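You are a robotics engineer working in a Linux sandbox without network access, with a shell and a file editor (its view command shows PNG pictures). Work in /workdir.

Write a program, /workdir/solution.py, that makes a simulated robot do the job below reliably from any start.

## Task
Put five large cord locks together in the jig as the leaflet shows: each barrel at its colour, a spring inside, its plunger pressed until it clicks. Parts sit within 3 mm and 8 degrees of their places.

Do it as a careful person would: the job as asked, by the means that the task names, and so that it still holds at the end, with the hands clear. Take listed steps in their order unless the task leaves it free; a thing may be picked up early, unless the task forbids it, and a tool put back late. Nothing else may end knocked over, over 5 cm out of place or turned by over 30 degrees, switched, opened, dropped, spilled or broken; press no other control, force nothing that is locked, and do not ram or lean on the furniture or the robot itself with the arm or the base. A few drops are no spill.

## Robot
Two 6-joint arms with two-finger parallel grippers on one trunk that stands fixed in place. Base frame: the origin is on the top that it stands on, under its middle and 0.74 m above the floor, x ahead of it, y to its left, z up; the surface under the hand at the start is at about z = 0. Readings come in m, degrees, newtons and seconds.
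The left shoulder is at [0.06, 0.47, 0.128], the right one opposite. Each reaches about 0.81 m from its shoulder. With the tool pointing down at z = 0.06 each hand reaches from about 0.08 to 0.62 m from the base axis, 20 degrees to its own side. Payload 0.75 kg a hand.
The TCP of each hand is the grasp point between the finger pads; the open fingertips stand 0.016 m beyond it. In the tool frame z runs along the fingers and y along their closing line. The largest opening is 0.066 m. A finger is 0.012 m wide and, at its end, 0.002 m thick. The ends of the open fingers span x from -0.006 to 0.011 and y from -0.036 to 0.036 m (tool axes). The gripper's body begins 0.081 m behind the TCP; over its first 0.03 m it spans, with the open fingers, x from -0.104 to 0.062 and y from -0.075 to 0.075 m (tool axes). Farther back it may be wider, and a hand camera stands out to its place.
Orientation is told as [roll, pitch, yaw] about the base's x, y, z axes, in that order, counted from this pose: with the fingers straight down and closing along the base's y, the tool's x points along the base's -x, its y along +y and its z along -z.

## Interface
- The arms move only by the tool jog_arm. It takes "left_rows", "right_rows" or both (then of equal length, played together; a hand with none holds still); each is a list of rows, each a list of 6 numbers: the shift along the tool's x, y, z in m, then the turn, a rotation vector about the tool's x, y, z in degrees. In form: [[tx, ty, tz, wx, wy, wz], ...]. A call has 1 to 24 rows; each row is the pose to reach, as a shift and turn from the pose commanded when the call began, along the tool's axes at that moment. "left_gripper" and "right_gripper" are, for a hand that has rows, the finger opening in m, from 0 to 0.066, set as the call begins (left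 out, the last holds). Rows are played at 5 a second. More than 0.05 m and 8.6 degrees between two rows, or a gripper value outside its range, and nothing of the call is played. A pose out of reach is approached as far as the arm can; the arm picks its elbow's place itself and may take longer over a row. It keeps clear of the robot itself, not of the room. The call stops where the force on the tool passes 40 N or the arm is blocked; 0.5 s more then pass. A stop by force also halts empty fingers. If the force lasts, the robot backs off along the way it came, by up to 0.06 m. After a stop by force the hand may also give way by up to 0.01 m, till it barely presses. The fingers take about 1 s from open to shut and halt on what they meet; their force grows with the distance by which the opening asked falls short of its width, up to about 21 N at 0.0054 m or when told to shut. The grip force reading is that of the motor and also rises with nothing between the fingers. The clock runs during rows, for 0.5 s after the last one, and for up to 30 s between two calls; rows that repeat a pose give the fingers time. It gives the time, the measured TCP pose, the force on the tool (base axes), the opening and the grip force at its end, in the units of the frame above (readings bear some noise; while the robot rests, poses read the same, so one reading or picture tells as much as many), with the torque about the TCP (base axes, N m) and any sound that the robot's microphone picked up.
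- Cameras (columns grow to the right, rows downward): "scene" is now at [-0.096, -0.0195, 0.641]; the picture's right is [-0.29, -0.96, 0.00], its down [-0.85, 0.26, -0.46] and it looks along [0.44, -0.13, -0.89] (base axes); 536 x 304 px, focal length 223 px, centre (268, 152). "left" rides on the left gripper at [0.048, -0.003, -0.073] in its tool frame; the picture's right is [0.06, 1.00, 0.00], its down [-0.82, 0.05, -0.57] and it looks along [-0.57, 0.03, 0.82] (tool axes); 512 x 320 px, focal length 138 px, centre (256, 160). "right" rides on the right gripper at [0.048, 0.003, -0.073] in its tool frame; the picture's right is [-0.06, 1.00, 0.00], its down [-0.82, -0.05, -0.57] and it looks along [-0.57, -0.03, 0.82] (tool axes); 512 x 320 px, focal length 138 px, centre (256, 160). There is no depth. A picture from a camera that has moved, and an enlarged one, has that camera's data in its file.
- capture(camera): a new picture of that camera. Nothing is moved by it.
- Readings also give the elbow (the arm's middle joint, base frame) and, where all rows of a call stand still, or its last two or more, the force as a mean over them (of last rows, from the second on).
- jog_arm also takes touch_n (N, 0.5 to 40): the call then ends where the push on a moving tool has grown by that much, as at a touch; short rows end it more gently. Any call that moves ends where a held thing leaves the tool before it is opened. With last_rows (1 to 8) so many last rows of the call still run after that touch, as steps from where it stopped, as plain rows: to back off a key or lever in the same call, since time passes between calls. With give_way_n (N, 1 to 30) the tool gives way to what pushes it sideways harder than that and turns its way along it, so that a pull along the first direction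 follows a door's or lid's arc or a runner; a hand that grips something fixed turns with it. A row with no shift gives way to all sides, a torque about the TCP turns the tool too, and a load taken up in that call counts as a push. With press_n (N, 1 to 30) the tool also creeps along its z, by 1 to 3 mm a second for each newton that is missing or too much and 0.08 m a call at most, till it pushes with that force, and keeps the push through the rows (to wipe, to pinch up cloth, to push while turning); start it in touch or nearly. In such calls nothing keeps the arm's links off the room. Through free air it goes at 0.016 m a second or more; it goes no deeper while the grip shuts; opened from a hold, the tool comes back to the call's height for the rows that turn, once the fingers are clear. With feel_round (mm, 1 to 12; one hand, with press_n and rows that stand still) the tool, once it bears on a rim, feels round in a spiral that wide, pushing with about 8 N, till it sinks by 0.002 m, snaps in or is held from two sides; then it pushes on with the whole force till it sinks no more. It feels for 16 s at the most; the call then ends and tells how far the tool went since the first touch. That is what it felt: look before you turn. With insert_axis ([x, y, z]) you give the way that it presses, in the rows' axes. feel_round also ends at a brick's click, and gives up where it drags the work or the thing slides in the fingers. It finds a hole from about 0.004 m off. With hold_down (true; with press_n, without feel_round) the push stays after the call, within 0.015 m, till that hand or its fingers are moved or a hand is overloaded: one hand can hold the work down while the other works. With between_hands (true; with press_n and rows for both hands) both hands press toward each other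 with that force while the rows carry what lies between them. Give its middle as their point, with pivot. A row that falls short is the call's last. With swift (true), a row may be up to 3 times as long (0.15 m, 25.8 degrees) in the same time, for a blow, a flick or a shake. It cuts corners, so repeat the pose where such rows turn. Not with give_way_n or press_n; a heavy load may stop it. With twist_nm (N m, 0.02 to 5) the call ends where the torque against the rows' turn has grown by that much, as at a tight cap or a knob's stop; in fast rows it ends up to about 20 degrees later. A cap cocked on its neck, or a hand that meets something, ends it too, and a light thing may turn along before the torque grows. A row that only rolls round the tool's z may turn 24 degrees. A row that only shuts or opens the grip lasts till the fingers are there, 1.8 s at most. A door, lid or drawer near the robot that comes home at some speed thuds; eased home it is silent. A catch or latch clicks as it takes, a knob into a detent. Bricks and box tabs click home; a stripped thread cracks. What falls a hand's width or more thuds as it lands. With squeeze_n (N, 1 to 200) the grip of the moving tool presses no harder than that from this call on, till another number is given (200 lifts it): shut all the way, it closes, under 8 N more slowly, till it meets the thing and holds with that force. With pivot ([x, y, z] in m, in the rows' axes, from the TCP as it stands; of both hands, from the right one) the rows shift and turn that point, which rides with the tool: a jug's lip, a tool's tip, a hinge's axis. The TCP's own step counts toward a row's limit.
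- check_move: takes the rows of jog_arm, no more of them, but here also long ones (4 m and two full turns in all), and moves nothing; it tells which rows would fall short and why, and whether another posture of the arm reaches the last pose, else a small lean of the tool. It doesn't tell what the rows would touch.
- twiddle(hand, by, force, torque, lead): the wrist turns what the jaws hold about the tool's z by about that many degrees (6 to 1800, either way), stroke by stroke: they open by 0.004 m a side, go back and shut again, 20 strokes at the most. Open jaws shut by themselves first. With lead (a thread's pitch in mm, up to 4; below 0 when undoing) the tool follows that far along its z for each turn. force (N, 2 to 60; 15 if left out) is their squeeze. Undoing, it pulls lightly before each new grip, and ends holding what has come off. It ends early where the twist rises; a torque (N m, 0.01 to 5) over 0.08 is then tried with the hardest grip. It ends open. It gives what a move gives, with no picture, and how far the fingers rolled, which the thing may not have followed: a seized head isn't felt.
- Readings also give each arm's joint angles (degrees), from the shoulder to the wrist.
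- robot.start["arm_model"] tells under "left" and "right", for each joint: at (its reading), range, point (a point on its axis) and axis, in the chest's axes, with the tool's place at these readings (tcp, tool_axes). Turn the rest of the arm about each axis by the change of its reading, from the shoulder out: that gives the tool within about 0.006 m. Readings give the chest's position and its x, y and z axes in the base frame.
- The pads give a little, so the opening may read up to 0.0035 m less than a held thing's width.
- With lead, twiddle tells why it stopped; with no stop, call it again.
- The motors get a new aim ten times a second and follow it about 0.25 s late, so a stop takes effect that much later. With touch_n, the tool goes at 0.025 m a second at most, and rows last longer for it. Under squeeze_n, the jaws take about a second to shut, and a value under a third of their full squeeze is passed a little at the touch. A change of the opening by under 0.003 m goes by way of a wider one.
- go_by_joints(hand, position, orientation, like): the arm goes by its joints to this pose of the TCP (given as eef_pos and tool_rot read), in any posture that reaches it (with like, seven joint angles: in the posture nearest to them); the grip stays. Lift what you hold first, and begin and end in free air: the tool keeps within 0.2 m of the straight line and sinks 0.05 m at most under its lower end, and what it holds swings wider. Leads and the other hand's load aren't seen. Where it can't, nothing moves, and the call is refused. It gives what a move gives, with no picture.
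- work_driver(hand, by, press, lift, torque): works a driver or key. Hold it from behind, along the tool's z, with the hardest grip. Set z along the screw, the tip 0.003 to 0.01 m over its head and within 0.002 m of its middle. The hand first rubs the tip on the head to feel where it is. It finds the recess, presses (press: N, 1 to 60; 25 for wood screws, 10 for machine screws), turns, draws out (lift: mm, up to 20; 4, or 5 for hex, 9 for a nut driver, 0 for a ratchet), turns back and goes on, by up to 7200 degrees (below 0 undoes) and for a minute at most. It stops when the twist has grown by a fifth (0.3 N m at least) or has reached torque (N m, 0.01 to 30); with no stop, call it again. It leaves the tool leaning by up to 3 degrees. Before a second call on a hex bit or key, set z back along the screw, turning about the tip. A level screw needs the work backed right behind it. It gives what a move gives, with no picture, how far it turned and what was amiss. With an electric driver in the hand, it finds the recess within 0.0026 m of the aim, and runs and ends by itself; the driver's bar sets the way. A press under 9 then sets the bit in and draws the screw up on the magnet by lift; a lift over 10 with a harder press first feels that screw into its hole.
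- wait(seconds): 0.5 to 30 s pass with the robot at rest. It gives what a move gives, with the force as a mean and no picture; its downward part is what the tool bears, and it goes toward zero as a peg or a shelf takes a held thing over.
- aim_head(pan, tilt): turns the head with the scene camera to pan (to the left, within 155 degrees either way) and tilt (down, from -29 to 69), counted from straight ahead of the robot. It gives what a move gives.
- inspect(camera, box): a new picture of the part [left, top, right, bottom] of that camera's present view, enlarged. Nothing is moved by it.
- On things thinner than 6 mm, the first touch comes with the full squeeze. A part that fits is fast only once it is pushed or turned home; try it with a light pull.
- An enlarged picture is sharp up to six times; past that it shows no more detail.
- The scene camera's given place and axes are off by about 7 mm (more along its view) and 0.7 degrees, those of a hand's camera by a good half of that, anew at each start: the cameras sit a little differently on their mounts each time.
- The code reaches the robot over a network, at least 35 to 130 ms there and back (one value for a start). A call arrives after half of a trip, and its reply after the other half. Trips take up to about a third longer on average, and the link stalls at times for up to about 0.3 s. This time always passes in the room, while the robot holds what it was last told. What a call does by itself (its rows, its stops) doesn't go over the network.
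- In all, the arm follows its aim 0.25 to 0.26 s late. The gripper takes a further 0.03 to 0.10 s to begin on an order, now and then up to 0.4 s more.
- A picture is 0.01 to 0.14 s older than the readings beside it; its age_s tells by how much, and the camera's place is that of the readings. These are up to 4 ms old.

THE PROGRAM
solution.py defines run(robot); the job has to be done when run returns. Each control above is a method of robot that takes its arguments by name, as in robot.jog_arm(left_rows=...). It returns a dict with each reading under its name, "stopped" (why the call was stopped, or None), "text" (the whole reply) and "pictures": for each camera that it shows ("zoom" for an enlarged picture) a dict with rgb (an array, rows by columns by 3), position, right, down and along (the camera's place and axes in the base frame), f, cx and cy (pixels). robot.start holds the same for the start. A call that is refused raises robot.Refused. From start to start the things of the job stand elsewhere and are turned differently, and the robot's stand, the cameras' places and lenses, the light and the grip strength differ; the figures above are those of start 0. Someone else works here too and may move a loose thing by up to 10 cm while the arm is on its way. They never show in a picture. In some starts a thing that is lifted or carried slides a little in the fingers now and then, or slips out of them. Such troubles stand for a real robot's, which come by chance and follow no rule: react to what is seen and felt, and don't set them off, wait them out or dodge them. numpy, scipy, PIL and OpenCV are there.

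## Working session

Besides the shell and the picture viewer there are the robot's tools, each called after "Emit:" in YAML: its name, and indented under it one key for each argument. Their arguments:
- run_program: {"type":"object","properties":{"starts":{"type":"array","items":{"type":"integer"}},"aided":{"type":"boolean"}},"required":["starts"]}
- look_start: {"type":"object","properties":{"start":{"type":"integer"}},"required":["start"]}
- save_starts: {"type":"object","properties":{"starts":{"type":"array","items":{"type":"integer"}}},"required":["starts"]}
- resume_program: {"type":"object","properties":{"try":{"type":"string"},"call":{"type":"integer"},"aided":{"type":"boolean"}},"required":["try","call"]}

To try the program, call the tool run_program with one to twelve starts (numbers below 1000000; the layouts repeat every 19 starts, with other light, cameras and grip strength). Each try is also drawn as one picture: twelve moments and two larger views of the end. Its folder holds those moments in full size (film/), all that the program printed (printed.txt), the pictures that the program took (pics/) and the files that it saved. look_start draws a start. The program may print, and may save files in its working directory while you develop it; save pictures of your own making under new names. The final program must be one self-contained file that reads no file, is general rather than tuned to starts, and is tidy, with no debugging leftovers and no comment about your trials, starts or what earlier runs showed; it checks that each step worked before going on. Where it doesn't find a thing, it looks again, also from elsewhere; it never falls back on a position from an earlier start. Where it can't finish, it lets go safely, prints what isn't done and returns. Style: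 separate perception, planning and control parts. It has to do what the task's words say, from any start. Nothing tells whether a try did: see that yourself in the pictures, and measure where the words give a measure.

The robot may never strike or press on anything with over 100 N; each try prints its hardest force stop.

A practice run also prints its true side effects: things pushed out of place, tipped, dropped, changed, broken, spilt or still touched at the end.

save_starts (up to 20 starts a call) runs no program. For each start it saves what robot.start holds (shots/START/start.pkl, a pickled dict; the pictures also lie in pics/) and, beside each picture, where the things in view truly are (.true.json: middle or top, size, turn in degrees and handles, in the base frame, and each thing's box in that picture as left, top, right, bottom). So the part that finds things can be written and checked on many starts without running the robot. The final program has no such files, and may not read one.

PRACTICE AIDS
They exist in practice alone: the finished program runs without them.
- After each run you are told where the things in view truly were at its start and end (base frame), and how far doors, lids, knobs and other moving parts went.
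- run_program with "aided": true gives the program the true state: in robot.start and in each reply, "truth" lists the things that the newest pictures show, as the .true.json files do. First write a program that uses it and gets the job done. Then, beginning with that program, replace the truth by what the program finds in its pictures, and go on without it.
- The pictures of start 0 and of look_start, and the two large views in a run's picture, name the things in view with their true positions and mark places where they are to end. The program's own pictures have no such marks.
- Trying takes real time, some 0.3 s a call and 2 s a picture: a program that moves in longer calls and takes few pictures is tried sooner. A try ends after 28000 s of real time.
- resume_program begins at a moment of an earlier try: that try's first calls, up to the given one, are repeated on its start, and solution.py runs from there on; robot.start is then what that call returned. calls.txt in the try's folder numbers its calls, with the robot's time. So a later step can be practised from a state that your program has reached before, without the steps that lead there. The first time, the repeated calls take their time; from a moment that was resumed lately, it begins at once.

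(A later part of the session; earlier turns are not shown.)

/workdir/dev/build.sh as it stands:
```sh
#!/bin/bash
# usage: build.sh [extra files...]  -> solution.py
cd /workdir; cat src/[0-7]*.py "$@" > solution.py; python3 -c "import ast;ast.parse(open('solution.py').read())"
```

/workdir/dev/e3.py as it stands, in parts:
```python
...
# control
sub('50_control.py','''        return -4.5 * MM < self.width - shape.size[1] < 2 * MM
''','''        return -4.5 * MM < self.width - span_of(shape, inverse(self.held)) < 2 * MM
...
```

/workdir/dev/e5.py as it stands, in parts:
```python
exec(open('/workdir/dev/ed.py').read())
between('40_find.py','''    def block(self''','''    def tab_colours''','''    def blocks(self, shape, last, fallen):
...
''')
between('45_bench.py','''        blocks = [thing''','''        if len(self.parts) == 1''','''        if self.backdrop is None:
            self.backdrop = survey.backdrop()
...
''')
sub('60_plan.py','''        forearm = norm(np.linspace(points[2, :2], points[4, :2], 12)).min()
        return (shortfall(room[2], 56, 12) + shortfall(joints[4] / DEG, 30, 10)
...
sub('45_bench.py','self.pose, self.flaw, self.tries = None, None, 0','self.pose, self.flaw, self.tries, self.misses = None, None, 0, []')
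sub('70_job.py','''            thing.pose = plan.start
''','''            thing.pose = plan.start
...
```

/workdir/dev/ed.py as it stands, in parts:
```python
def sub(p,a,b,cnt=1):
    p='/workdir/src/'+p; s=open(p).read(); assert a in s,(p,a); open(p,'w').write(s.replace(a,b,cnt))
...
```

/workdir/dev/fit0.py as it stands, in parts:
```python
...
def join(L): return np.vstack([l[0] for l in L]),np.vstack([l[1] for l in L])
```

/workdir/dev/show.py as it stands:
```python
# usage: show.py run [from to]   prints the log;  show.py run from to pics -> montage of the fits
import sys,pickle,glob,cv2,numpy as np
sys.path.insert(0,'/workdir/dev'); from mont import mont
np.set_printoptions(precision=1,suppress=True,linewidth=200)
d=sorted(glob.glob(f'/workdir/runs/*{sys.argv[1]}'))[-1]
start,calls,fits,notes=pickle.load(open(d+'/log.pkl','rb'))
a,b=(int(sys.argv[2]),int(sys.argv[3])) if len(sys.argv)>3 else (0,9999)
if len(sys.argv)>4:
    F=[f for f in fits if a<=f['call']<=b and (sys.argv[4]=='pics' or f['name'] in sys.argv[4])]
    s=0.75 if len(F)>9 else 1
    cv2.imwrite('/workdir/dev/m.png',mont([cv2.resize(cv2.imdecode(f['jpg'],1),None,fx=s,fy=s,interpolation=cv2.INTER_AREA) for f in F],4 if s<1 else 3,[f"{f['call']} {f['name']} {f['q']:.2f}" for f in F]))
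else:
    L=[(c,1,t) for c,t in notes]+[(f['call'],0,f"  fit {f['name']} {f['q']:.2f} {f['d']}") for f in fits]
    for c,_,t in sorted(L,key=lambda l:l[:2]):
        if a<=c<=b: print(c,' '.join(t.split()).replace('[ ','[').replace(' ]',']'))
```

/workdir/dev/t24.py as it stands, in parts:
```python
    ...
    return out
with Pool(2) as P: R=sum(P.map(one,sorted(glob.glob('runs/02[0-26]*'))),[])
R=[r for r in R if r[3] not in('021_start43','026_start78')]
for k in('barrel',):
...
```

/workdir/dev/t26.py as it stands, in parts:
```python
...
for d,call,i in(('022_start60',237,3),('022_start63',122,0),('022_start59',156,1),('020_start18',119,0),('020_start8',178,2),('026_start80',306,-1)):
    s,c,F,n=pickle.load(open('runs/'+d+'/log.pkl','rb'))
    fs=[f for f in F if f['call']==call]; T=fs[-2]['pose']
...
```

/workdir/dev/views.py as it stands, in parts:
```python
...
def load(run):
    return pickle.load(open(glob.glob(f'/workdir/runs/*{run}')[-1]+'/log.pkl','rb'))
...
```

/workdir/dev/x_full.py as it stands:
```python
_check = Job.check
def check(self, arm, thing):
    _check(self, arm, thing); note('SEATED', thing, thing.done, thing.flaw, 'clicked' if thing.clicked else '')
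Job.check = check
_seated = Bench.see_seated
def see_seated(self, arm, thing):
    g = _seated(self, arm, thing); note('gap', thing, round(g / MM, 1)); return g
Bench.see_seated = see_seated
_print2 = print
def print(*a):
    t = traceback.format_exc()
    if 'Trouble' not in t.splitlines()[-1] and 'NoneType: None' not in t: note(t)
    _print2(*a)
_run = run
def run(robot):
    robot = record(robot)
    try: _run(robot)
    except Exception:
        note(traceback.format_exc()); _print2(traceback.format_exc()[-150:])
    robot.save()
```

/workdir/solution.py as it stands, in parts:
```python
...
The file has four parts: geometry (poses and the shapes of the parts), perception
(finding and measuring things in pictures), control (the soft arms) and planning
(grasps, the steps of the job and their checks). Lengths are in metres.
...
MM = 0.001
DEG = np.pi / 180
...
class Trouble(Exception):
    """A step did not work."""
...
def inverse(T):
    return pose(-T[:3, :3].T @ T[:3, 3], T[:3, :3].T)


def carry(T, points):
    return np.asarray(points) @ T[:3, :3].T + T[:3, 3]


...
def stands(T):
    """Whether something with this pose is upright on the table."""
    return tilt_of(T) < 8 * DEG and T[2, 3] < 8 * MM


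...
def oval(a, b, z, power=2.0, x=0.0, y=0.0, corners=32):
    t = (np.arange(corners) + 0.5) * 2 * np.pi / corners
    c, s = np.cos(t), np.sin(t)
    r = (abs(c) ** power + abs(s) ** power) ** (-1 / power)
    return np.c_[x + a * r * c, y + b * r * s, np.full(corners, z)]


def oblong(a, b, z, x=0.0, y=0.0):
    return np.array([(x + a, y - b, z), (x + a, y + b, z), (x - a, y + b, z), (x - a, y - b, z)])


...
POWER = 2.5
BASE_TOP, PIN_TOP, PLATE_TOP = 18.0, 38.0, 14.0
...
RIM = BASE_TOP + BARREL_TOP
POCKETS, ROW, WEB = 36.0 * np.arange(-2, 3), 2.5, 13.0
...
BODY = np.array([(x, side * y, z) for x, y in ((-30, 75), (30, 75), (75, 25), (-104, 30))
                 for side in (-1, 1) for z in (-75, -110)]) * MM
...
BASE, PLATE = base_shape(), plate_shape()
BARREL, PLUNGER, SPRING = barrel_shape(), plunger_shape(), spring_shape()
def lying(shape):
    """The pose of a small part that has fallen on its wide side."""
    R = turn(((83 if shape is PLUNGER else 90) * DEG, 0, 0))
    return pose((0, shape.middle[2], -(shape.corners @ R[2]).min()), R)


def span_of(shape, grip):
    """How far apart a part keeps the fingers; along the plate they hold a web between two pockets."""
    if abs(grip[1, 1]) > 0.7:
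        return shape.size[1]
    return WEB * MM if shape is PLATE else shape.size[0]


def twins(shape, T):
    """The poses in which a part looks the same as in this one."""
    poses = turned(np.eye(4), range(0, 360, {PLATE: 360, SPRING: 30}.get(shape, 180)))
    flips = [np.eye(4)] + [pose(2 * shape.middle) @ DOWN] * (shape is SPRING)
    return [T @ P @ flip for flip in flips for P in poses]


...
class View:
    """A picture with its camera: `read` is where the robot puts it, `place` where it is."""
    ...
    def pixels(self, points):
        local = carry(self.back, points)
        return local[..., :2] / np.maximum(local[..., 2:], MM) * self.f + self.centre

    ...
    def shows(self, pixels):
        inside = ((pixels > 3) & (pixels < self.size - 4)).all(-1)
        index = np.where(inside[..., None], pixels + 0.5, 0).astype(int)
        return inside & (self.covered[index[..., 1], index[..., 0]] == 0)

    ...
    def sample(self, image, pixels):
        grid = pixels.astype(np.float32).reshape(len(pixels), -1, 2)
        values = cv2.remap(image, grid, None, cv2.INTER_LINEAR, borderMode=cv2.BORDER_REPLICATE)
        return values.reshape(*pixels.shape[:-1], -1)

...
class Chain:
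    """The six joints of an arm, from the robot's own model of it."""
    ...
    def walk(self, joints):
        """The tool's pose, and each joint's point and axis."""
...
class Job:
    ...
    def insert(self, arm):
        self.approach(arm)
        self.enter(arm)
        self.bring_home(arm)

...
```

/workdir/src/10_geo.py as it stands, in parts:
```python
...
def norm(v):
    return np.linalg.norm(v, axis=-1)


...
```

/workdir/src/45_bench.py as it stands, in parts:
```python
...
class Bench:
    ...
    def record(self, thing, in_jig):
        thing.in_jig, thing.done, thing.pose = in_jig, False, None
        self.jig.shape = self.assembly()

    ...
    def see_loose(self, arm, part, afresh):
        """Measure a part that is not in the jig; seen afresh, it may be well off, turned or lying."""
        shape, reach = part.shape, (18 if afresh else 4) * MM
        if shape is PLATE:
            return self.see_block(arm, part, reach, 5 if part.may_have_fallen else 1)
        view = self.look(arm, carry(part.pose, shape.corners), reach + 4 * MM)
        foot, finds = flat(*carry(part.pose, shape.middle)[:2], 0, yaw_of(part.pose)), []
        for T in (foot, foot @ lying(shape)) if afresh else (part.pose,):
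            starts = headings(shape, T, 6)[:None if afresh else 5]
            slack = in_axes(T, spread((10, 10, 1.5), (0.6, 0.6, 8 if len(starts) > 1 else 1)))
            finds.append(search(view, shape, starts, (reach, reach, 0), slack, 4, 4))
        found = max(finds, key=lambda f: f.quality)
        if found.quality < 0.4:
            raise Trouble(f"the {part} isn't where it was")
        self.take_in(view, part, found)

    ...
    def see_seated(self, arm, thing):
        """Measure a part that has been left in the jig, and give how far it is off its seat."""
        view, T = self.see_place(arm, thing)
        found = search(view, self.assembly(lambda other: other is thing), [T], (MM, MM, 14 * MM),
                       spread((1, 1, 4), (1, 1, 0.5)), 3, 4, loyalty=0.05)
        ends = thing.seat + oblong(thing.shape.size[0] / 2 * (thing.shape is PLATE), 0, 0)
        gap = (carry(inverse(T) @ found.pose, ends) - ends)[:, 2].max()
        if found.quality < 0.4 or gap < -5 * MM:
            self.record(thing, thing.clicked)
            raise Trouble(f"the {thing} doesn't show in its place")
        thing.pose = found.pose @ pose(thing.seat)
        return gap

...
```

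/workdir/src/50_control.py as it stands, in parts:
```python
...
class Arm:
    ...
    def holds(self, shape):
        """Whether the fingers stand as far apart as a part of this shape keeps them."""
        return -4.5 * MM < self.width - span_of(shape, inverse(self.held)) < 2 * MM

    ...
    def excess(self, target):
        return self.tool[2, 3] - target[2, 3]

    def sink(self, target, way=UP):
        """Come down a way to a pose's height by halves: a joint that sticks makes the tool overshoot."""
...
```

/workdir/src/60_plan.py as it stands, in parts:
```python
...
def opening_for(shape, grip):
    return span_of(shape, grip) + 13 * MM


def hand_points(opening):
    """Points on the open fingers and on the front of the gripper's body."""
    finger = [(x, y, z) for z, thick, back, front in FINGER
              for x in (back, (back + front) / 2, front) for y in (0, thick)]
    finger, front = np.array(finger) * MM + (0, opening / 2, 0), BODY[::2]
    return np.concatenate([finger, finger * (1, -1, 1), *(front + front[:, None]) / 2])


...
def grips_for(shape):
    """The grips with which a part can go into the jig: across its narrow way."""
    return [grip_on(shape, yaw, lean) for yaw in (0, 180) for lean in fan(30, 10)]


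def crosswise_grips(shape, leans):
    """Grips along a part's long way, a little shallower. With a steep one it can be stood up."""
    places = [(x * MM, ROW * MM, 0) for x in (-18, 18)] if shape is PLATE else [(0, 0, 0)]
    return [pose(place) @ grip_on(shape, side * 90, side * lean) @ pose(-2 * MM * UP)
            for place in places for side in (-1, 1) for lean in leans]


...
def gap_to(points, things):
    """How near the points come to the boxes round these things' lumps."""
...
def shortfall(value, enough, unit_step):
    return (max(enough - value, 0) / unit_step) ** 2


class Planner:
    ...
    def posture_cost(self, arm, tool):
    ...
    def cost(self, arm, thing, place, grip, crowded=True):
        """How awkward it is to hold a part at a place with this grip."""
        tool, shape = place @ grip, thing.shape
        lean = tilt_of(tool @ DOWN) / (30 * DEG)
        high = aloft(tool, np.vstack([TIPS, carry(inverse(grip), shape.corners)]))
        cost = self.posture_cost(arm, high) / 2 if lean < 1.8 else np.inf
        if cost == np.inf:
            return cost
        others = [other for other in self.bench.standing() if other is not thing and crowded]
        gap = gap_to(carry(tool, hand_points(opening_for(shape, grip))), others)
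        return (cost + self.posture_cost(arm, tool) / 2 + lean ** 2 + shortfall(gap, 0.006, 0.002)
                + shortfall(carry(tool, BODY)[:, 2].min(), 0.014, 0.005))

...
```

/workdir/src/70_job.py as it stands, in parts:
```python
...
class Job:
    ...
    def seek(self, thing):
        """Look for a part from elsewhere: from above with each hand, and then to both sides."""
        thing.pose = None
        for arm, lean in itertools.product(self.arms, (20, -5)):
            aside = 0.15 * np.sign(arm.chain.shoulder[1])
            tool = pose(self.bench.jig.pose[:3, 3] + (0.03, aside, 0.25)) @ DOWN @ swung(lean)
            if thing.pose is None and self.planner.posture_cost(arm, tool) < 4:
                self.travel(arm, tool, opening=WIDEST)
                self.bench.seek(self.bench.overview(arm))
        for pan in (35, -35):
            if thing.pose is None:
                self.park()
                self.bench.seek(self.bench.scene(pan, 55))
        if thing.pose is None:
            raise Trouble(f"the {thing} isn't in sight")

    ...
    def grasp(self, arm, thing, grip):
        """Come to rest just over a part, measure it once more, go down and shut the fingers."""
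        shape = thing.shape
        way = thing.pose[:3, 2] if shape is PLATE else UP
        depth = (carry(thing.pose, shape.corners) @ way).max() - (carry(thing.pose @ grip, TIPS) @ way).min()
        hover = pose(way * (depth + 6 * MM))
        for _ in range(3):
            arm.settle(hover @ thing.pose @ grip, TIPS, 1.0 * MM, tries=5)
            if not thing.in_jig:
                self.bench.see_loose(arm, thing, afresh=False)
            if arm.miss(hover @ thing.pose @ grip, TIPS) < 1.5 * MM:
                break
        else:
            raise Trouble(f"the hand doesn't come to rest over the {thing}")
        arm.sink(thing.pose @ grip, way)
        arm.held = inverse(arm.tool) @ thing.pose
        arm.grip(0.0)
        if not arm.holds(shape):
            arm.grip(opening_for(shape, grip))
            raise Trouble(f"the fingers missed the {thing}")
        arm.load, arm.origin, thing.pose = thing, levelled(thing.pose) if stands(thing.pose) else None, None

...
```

View /workdir/dev/m.png

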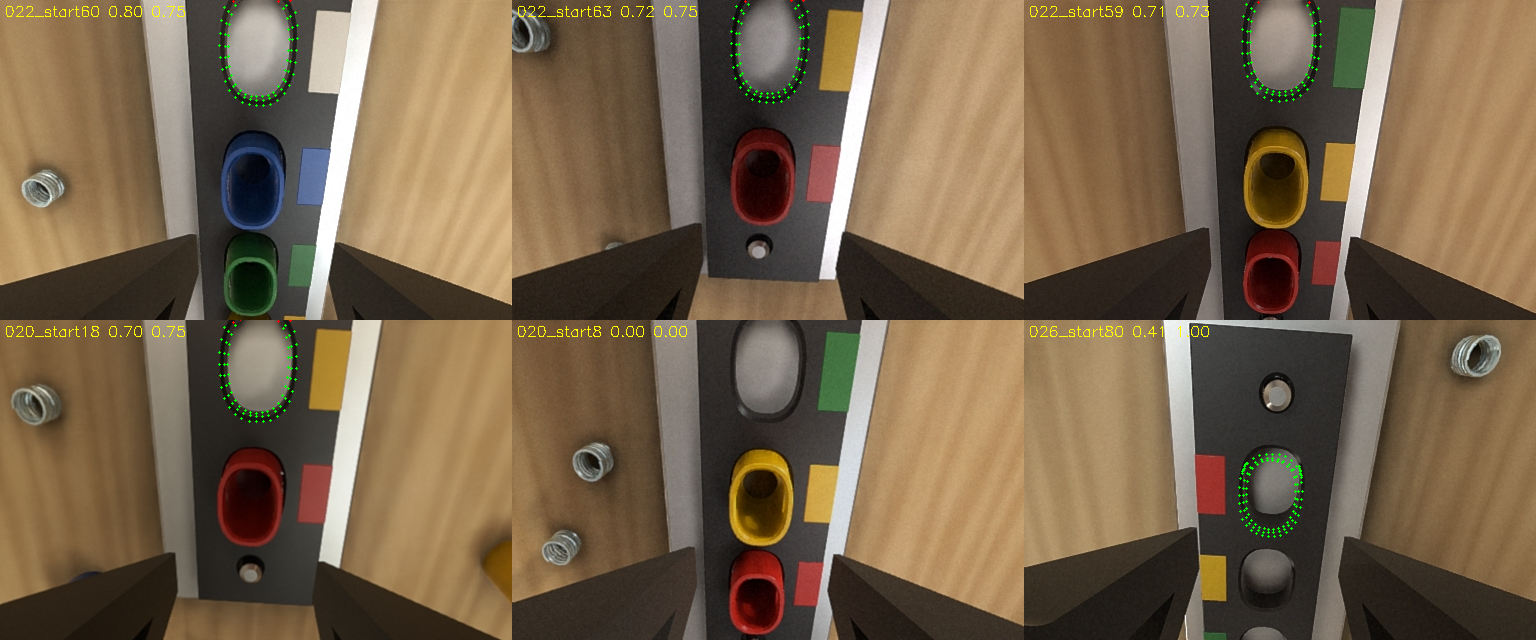

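```bash
cd /workdir; cat > dev/t27.py <<'E'
import sys,pickle,glob,collections,numpy as np,cv2
sys.path.insert(0,'/workdir')
from solution import *
class Fixed:
    def __init__(s,p): s.p=p
    def place(s,*a): return s.p
COL={}
def light(v,pts):
    px=v.pixels(pts); px=px[v.shows(px)]
    return np.median(v.sample(v.tone,px).max(1)) if len(px) else np.nan
R=collections.defaultdict(list)
for d in sorted(glob.glob('runs/02[0-26]*')):
    if d[5:] in('021_start43','026_start78'): continue
    try: s,c,F,n=pickle.load(open(d+'/log.pkl','rb'))
    except Exception: continue
    order=[]
    for call,t in n:
        if t.startswith('gap') and 'barrel' in t:
            col=t.split()[1]
            if col not in order: order.append(col)
            i=order.index(col); fs=[f for f in F if f['call']==call]; T=fs[-2]['pose']; P=fs[-1]['pose']
            p=dict(c[call-1][2]['pictures']['zoom']); p['rgb']=cv2.imdecode(p['rgb'],1)
            v=View(p,Fixed(fs[-1]['place'])); v.covered=cv2.imdecode(fs[-1]['covered'],0)
            def m(j,P):
                rim=light(v,carry(P,oval(12.3,9.3,RIM,POWER,POCKETS[j])*MM))
                ref=light(v,carry(T,oblong(12,1.5,BASE_TOP+PLATE_TOP,POCKETS[j],16)*MM))
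                return round(float(rim/ref),2),round(float(rim)),round(float(ref)) if ref==ref else -1
            try:
                R[col].append((*m(i,P),d[5:],call))
                if i<4 and len(order)==i+1: R['none'].append((*m(i+1,T),d[5:],call))
            except ValueError: pass
for k,v in R.items():
    v=sorted(x for x in v if x[0]==x[0]); print(k,len(v),v[:4] if k!='none' else v[-8:])
E
python3 dev/t27.py
```

```text
red 28 [(1.01, 115, 114, '026_start80', 306), (1.3, 184, 141, '022_start67', 117), (1.55, 181, 117, '021_start39', 140), (1.57, 174, 110, '020_start17', 124)]
none 166 [(1.09, 124, 114, '020_start8', 178), (1.09, 136, 126, '020_start17', 124), (1.09, 136, 126, '022_start58', 175), (1.09, 147, 135, '022_start68', 117), (1.1, 126, 115, '022_start61', 354), (1.1, 130, 118, '022_start64', 230), (1.1, 143, 130, '022_start68', 147), (1.15, 127, 110, '020_start6', 123)]
yellow 49 [(1.48, 212, 143, '022_start67', 168), (1.73, 204, 118, '022_start64', 180), (1.74, 211, 121, '020_start6', 155), (1.75, 195, 111, '022_start63', 152)]
green 25 [(1.11, 159, 143, '022_start67', 220), (1.23, 149, 121, '022_start61', 429), (1.25, 156, 125, '020_start18', 183), (1.26, 157, 125, '022_start59', 192)]
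blue 82 [(1.22, 180, 148, '022_start67', 256), (1.25, 154, 123, '022_start61', 473), (1.27, 155, 122, '022_start61', 474), (1.29, 161, 124, '020_start18', 210)]
white 33 [(1.47, 216, 147, '022_start67', 285), (1.5, 211, 141, '020_start6', 245), (1.56, 200, 128, '022_start61', 534), (1.58, 189, 120, '026_start76', 384)]
```

```bash
cd /workdir; python3 - <<'E'
s=open('dev/t27.py').read()
s=s.replace("return np.median(v.sample(v.tone,px).max(1)) if len(px) else np.nan","return np.median(v.sample(v.tone,px),0) if len(px) else np.full(3,np.nan)")
s=s.replace("return round(float(rim/ref),2),round(float(rim)),round(float(ref)) if ref==ref else -1","r=rim/ref; return round(float(r.max()+np.ptp(r)),2),round(float(r.max()),2)")
open('dev/t27.py','w').write(s)
E
python3 dev/t27.py
```

```text
red 28 [(1.02, 1.01, '026_start80', 306), (1.81, 1.31, '022_start67', 117), (2.09, 1.58, '022_start63', 122), (2.16, 1.55, '021_start39', 140)]
none 166 [(1.1, 1.08, '022_start68', 209), (1.1, 1.1, '022_start68', 147), (1.11, 1.09, '020_start8', 178), (1.11, 1.09, '021_start39', 175), (1.11, 1.1, '022_start61', 354), (1.11, 1.1, '022_start64', 230), (1.12, 1.11, '022_start63', 122), (1.2, 1.17, '020_start6', 123)]
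yellow 49 [(2.12, 1.48, '022_start67', 168), (2.44, 1.73, '022_start64', 180), (2.5, 1.75, '022_start63', 152), (2.52, 1.74, '020_start6', 155)]
green 25 [(1.33, 1.11, '022_start67', 220), (1.57, 1.29, '020_start18', 183), (1.57, 1.3, '020_start6', 183), (1.57, 1.32, '022_start61', 429)]
blue 82 [(1.55, 1.22, '022_start67', 256), (1.78, 1.38, '022_start61', 473), (1.79, 1.38, '022_start61', 474), (1.88, 1.44, '020_start18', 210)]
white 33 [(1.52, 1.51, '020_start6', 245), (1.6, 1.47, '022_start67', 285), (1.61, 1.57, '022_start61', 534), (1.62, 1.58, '026_start76', 384)]
```

```bash
cd /workdir; python3 - <<'E'
import pickle,glob,collections,re,numpy as np
for d in sorted(glob.glob('/workdir/runs/02[0-2]*')):
    try: s,c,F,n=pickle.load(open(d+'/log.pkl','rb'))
    except Exception: continue
    cur=None; out=[]; last=None
    for call,t in n:
        if t.startswith('PLAN'): cur=t.split(' cost')[0][5:]; last=None
        if t.startswith('SEATED'): last=None
        if t.startswith('held'):
            v=np.array([float(x) for x in re.findall(r'-?\d+\.?\d*',t)])
            if last is not None and (np.linalg.norm(v[:3]-last[:3])>2.0 or abs(v[3]-last[3])>5): out.append(f'{call} {cur[:10]} {np.round(v[:4]-last[:4],1)}')
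            last=v
        if 'left the tool' in t or 'slipped' in t: out.append(f'{call} SLIP {cur}')
    print(d[-11:],'; '.join(out)[:330])
E
```

```text
020_start12 325 spring for [ 0.7  0.3 -1.9  0.8]
020_start17 268 spring for [-2.9  0.1  6.2  0.2]; 304 spring for [-0.5 -0.1  3.5 -0.1]; 463 red plunge [ 1.2  0.   0.7 -5.7]
020_start18 381 spring for [ 0.5 -0.2 -4.6  0.4]
/020_start6 399 spring for [-1.5 -0.1  2.2  1.4]; 547 white plun [ 1.2  0.5 -4.2 11. ]
/020_start7 387 red plunge [ 1.4  0.1  1.5 -9.7]
/020_start8 
021_start38 440 spring for [ 3.2  0.3 -6.7 -0.6]; 517 spring for [ 2.1  0.1 -4.5 -0.5]
021_start39 470 spring for [ 2.9 -1.  -6.1  1.1]
021_start40 189 SLIP nest plate left; 225 SLIP nest plate left
021_start42 734 spring for [ 2.3  0.4 -4.   0.7]
021_start43 503 spring for [ 1.9 -0.1 -4.7  1.4]
021_start47 122 SLIP nest plate left; 210 SLIP nest plate left; 241 SLIP nest plate left; 272 SLIP nest plate left
022_start57 281 spring for [ 2.5  0.7 -5.  -0.3]
022_start58 
022_start59 388 spring for [ 2.1 -0.1 -6.8  1.2]
022_start60 72 SLIP nest plate left
022_start61 73 SLIP nest plate right
022_start62 
022_start63 
022_start64 633 green plun [-1.7  0.4  5.  -0.6]
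022_start65 500 spring for [-1.  -0.5  2.4 -0.5]; 530 spring for [ 1.2  0.1 -2.8 -0.9]; 557 spring for [-0.5  0.   2.7  0.5]
022_start66 431 spring for [-1.3  0.   3.2  0.1]
022_start67 
022_start68 279 spring for [ 1.3  0.  -2.9 -0.9]; 310 spring for [-1.6  0.1  2.4  0.8]
```

```bash
cd /workdir; python3 - <<'E'
exec(open('dev/ed.py').read())
sub('45_bench.py',"if found.quality < 0.4 or gap < -5 * MM:","if found.quality < 0.5 or gap < -3.5 * MM:")
sub('45_bench.py',"""        found = max(finds, key=lambda f: f.quality)
        if found.quality < 0.4:""","""        found = max(finds, key=lambda f: f.quality - 0.1 * stands(f.pose))
        if found.quality < (0.48 if stands(found.pose) else 0.4):""")
sub('50_control.py',"""        return -4.5 * MM < self.width - span_of(shape, inverse(self.held)) < 2 * MM""",
"""        return -4.5 < (self.width - span_of(shape, inverse(self.held))) / MM < (7 if shape is PLATE else 2)""")
sub('60_plan.py',"""        gap = gap_to(carry(tool, hand_points(opening_for(shape, grip))), others)
        return (cost + self.posture_cost(arm, tool) / 2 + lean ** 2 + shortfall(gap, 0.006, 0.002)
                + shortfall(carry(tool, BODY)[:, 2].min(), 0.014, 0.005))""",
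"""        hand = carry(tool, hand_points(opening_for(shape, grip)))
        return (cost + self.posture_cost(arm, tool) / 2 + lean ** 2
                + shortfall(gap_to(hand, others), 0.006, 0.002) + shortfall(hand[:, 2].min(), -MM, MM)
                + shortfall(carry(tool, BODY)[:, 2].min(), 0.014, 0.005))""")
sub('70_job.py',"""        arm.sink(thing.pose @ grip, way)
""","""        arm.sink(thing.pose @ grip, way)
        if arm.excess(thing.pose @ grip) > 0.6 * depth:
            raise Trouble(f"the fingers don't come down round the {thing}")
""")
sub('70_job.py',"""        \"\"\"Look for a part from elsewhere: from above with each hand, and then to both sides.\"\"\"""",
"""        \"\"\"Look for a part from elsewhere: from above with each hand, to both sides, and next in the jig.\"\"\"""")
sub('70_job.py',"""        if thing.pose is None:
            raise Trouble(f"the {thing} isn't in sight")

    def calibrate""","""        if thing.pose is None:
            self.bench.record(thing, True)
            raise Trouble(f"the {thing} isn't in sight")

    def calibrate""")
E
dev/build.sh; python3 - <<'E'
import sys; sys.path.insert(0,'/workdir')
from solution import *
for shape in (PLATE,BARREL,PLUNGER,SPRING):
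    print(shape.name,'up',[round(carry(g,hand_points(opening_for(shape,g)))[:,2].min()/MM,1) for g in grips_for(shape)[:7]],
      'cross',[round(carry(g,hand_points(opening_for(shape,g)))[:,2].min()/MM,1) for g in crosswise_grips(shape,(0,10,20,-20))[:4]])
    if shape is not PLATE:
        print('   lying',[[round(carry(T@g,hand_points(opening_for(shape,g)))[:,2].min()/MM,1) for g in crosswise_grips(shape,(38,45,52,90))] for T in twins(shape,lying(shape))[:3]])
E
python3 - <<'E'
import pickle,glob,re,numpy as np
# how far above the target the sink of a grasp ended, in plain runs
v=[]
for d in sorted(glob.glob('/workdir/runs/02[0-26]*')):
    try: s,c,F,n=pickle.load(open(d+'/log.pkl','rb'))
    except Exception: continue
    g={call:t for call,t in n if t.startswith('glide')}
    for i,(name,k,r) in enumerate(c,1):
        if name=='jog_arm' and (k.get('left_gripper')==0 or k.get('right_gripper')==0) and i-1 in g:
            x=[float(x) for x in re.findall(r'-?\d+\.?\d*',g[i-1])]; v.append((x[2],x[8],d[-11:],i))
print(len(v),sorted(v)[-8:], sorted(v,key=lambda x:x[1])[-8:])
E
```

```text
nest plate up [np.float64(3.0), np.float64(2.2), np.float64(2.2), np.float64(1.5), np.float64(1.5), np.float64(1.0), np.float64(1.0)] cross [np.float64(5.0), np.float64(4.2), np.float64(3.4), np.float64(3.4)]
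barrel up [np.float64(19.7), np.float64(18.9), np.float64(18.9), np.float64(18.2), np.float64(18.2), np.float64(17.7), np.float64(17.7)] cross [np.float64(21.7), np.float64(20.9), np.float64(20.1), np.float64(20.1)]
   lying [[np.float64(-19.5), np.float64(-2.7), np.float64(5.3), np.float64(8.0), np.float64(4.8), np.float64(5.0), np.float64(5.3), np.float64(8.0)], [np.float64(-101.5), np.float64(-103.9), np.float64(-104.5), np.float64(-79.0), np.float64(-129.1), np.float64(-128.6), np.float64(-126.0), np.float64(-79.0)]]
plunger up [np.float64(19.6), np.float64(18.8), np.float64(18.8), np.float64(18.1), np.float64(18.1), np.float64(17.6), np.float64(17.6)] cross [np.float64(21.6), np.float64(20.8), np.float64(20.0), np.float64(20.0)]
   lying [[np.float64(-2.5), np.float64(5.6), np.float64(6.0), np.float64(7.7), np.float64(5.3), np.float64(5.6), np.float64(6.0), np.float64(7.7)], [np.float64(-97.3), np.float64(-101.3), np.float64(-103.6), np.float64(-86.8), np.float64(-127.3), np.float64(-128.8), np.float64(-128.3), np.float64(-91.1)]]
spring up [np.float64(8.0), np.float64(7.2), np.float64(7.2), np.float64(6.5), np.float64(6.5), np.float64(6.0), np.float64(6.0)] cross [np.float64(10.0), np.float64(9.2), np.float64(8.4), np.float64(8.4)]
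   lying [[np.float64(-23.7), np.float64(-6.9), np.float64(1.2), np.float64(3.8), np.float64(0.7), np.float64(0.9), np.float64(1.2), np.float64(3.8)], [np.float64(-34.7), np.float64(-20.2), np.float64(-5.6), np.float64(-3.3), np.float64(-8.4), np.float64(-5.8), np.float64(-5.6), np.float64(-3.3)], [np.float64(-44.7), np.float64(-39.3), np.float64(-34.2), np.float64(-14.6), np.float64(-42.4), np.float64(-37.2), np.float64(-32.4), np.float64(-14.6)]]
625 [(1.0, 7.0, '026_start79', 606), (2.1, 13.0, '026_start80', 703), (2.4, 2.7, '026_start81', 593), (2.7, 7.5, '026_start76', 491), (2.8, 14.4, '026_start79', 416), (4.2, 9.9, '026_start81', 416), (6.3, 26.6, '026_start76', 809), (8.8, 29.7, '026_start79', 778)] [(-1.2, 5.6, '022_start57', 68), (1.0, 7.0, '026_start79', 606), (2.7, 7.5, '026_start76', 491), (4.2, 9.9, '026_start81', 416), (2.1, 13.0, '026_start80', 703), (2.8, 14.4, '026_start79', 416), (6.3, 26.6, '026_start76', 809), (8.8, 29.7, '026_start79', 778)]
```

```bash
cd /workdir; grep -n "come down round\|0.48 if\|7 if shape is PLATE\|-3.5 \* MM\|hand\[:, 2\]" src/*.py; python3 dev/show.py 026_start79 762 782 | grep -v "fit spring 0.[0-3]" | cut -c1-140; python3 dev/show.py 026_start81 395 420 | grep -v " fit " | cut -c1-140; cat runs/026_start81/printed.txt
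```

```text
src/45_bench.py:207:        if found.quality < (0.48 if stands(found.pose) else 0.4):
src/45_bench.py:252:        if found.quality < 0.5 or gap < -3.5 * MM:
src/50_control.py:57:        return -4.5 < (self.width - span_of(shape, inverse(self.held))) / MM < (7 if shape is PLATE else 2)
src/60_plan.py:133:                + shortfall(gap_to(hand, others), 0.006, 0.002) + shortfall(hand[:, 2].min(), -MM, MM)
src/70_job.py:124:            raise Trouble(f"the fingers don't come down round the {thing}")
768 SURVEY red plunger (array([290.2, -314.3, 5.3]), array([82.7, 1.9, -1.6]), -98)
768 PLAN red plunger right cost 21.9 lean 52 at [290.2 -314.3] ('spot', array([180., -0.]))
770 land r [-0.4 1.1 1.2] [-0.2 -0. 0.] q [60. -24. 144. -35. 53. -90.]
771 fit plunger 0.31 [0.2 -1.1 1.4 -0.1 -0.2 -89.4]
771 fit plunger 0.71 [-1.7 -1.3 0.7 1.1 0.5 -1.5]
772 land r [1.3 2.4 0.5] [0.4 0. 0.3] q [62. -12. 151. -49. 40. -70.]
773 land r [-2.1 -1.2 -0.8] [-0.5 0. -0.4] q [62. -13. 151. -49. 41. -71.]
774 land r [0.3 -1.4 -0.9] [0.4 -0.1 0.1] q [61. -13. 152. -50. 40. -70.]
775 land r [0.4 0.5 -0.1] [-0.1 0. 0.3] q [62. -12. 151. -49. 40. -70.]
776 fit plunger 0.66 [0.7 0.2 0.3 0. 0.2 -1.5]
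777 glide r [3.9 4. 8.8] [1.4 1.2 1.5] F [-7.2 -6.2 29.7] w 38.3
779 PRINT Again: the fingers missed the red plunger.
781 glide r [-0. -0.9 5.3] [0.4 0.5 0.7] F [-0.6 -1.8 -3.5] w 39.0
407 SURVEY blue barrel (array([392.5, 111.8, 9.1]), array([90.1, 0.6, -0.6]), 64)
407 PLAN blue barrel left cost 15.6 lean 90 at [392.5 111.8] ('spot', array([166.3, 7.9]))
409 land l [-1.4 0.3 -4.2] [0.3 -0.4 0.1] q [46. 33. 66. -1. 82. -158.]
411 land l [-0. -1.1 1.6] [-0.1 0.2 -0.2] q [46. 36. 72. -1. 72. -162.]
412 land l [-0.3 -0.3 -0.5] [0.1 0.1 0.2] q [46. 36. 72. -1. 72. -162.]
414 glide l [0.2 0.3 0.7] [0. -0.1 0.1] F [0.6 -1.4 5.1] w 39.1
415 glide l [1.4 -0.7 4.2] [-0.3 0.4 -0.3] F [1. -1.1 9.9] w 39.1
417 PRINT Again: the fingers missed the blue barrel.
419 glide l [-2.2 1.5 -2.2] [0.1 -0.9 0.] F [1.5 -1.2 -3.1] w 39.1
Again: the held thing left the tool.
Again: the fingers missed the nest plate.
Again: the fingers missed the nest plate.
Again: the held thing left the tool.
Again: the held thing left the tool.
Again: the blue barrel doesn't show in its place.
Again: the left arm fell short.
Again: the fingers missed the blue barrel.
Again: the blue barrel isn't where it was.
Again: the blue barrel isn't where it was.
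Again: the held thing left the tool.
Again: the held thing left the tool.
Again: the held thing left the tool.
Again: the held thing left the tool.
All five locks are put together.
```

```bash
cd /workdir; python3 - <<'E'
import sys,pickle; sys.path.insert(0,'/workdir')
from solution import *
np.set_printoptions(precision=3,suppress=True)
s,c,F,n=pickle.load(open('runs/026_start79/log.pkl','rb'))
ch=Chain(s,'right'); print(ch.limits/DEG, ch.points)
q=np.array(c[776][2]['right_joint angles'])[ch.used]*DEG
T,P,A=ch.walk(q); print(q/DEG); print(T); print(P); print(carry(T,BODY)); print(c[776][2]['text'][:400])
import glob
m=[]
for d in sorted(glob.glob('runs/02[0-2]*')):
    s,c,F,n=pickle.load(open(d+'/log.pkl','rb'))
    g=[float(t.split('q [')[1].replace(']','').split()[2]) for _,t in n if t.startswith('land')]
    m.append(max(g))
print(sorted(m))
E
```

```text
[[-175.  175.]
 [-104.   70.]
 [   2.  178.]
 [-175.  175.]
 [-105.  126.]
 [-175.  175.]] [[ 0.06  -0.47   0.08 ]
 [ 0.06  -0.47   0.128]
 [ 0.145 -0.363  0.402]
 [ 0.268 -0.206  0.409]
 [ 0.33  -0.127  0.413]
 [ 0.329 -0.128  0.309]]
[ 61.7 -11.7 151.2 -52.9  38.9 -65.2]
[[ 0.821 -0.177  0.543  0.26 ]
 [-0.182 -0.982 -0.046 -0.31 ]
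 [ 0.542 -0.061 -0.838  0.038]
 [ 0.     0.     0.     1.   ]]
[[ 0.06  -0.47   0.08 ]
 [ 0.06  -0.47   0.128]
 [ 0.059 -0.472  0.434]
 [ 0.121 -0.358  0.282]
 [ 0.151 -0.301  0.206]
 [ 0.208 -0.305  0.118]]
[[ 0.208 -0.227  0.09 ]
 [ 0.189 -0.226  0.119]
 [ 0.181 -0.375  0.08 ]
 [ 0.162 -0.373  0.11 ]
 [ 0.257 -0.238  0.122]
 [ 0.238 -0.237  0.151]
 [ 0.231 -0.386  0.113]
 [ 0.212 -0.384  0.142]
 [ 0.285 -0.296  0.143]
 [ 0.266 -0.294  0.173]
 [ 0.276 -0.345  0.14 ]
 [ 0.257 -0.343  0.17 ]
 [ 0.139 -0.258  0.047]
 [ 0.12  -0.256  0.076]
 [ 0.129 -0.317  0.043]
 [ 0.11  -0.315  0.072]]
clock: 1364.2
left_eef_pos: [0.2039, 0.4638, 0.2441]
left_tool_rot: [-2.4, 1.0, 1.6]
left_wrist_force: [-0.1, 0.1, 0.2]
left_moment: [0.0, -0.03, -0.03]
left_grip_width: 0.0244
left_gripper_force: 0.1
left_joint angles: [-0.9, -40.3, 0.0, 121.0, 2.4, 100.3, 1.2]
left_elbow: [-0.0892, 0.4679, 0.395]
right_eef_pos: [0.2597, -0.3098, 0.0382]
right_tool_rot: [-4.2, 32.8, 167.5]
right_wrist_force: [-7.Traceback (most recent call last):
  File "<stdin>", line 13, in <module>
ValueError: max() iterable argument is empty
```

```bash
cd /workdir; ls runs/026_start79 runs/026_start79/film | head -40
```

```text
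runs/026_start79:
calls.txt
film
film.png
log.pkl
pics
printed.txt
solution.py

runs/026_start79/film:
00_0s.png
01_56s.png
02_121s.png
03_206s.png
04_293s.png
05_440s.png
06_704s.png
07_969s.png
08_1221s.png
09_1434s.png
10_1766s.png
11_2039s.png
```

View /workdir/runs/026_start79/film/09_1434s.png

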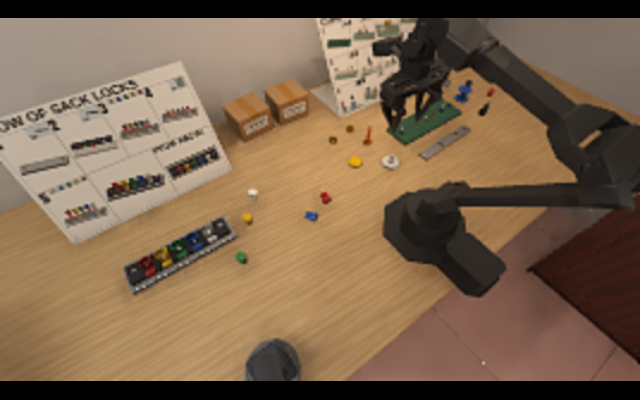

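```bash
cd /workdir; dev/build.sh dev/rec.py dev/x_full.py; rm -rf dev/src_027; cp -r src dev/src_027
```

```text
(no output)
```

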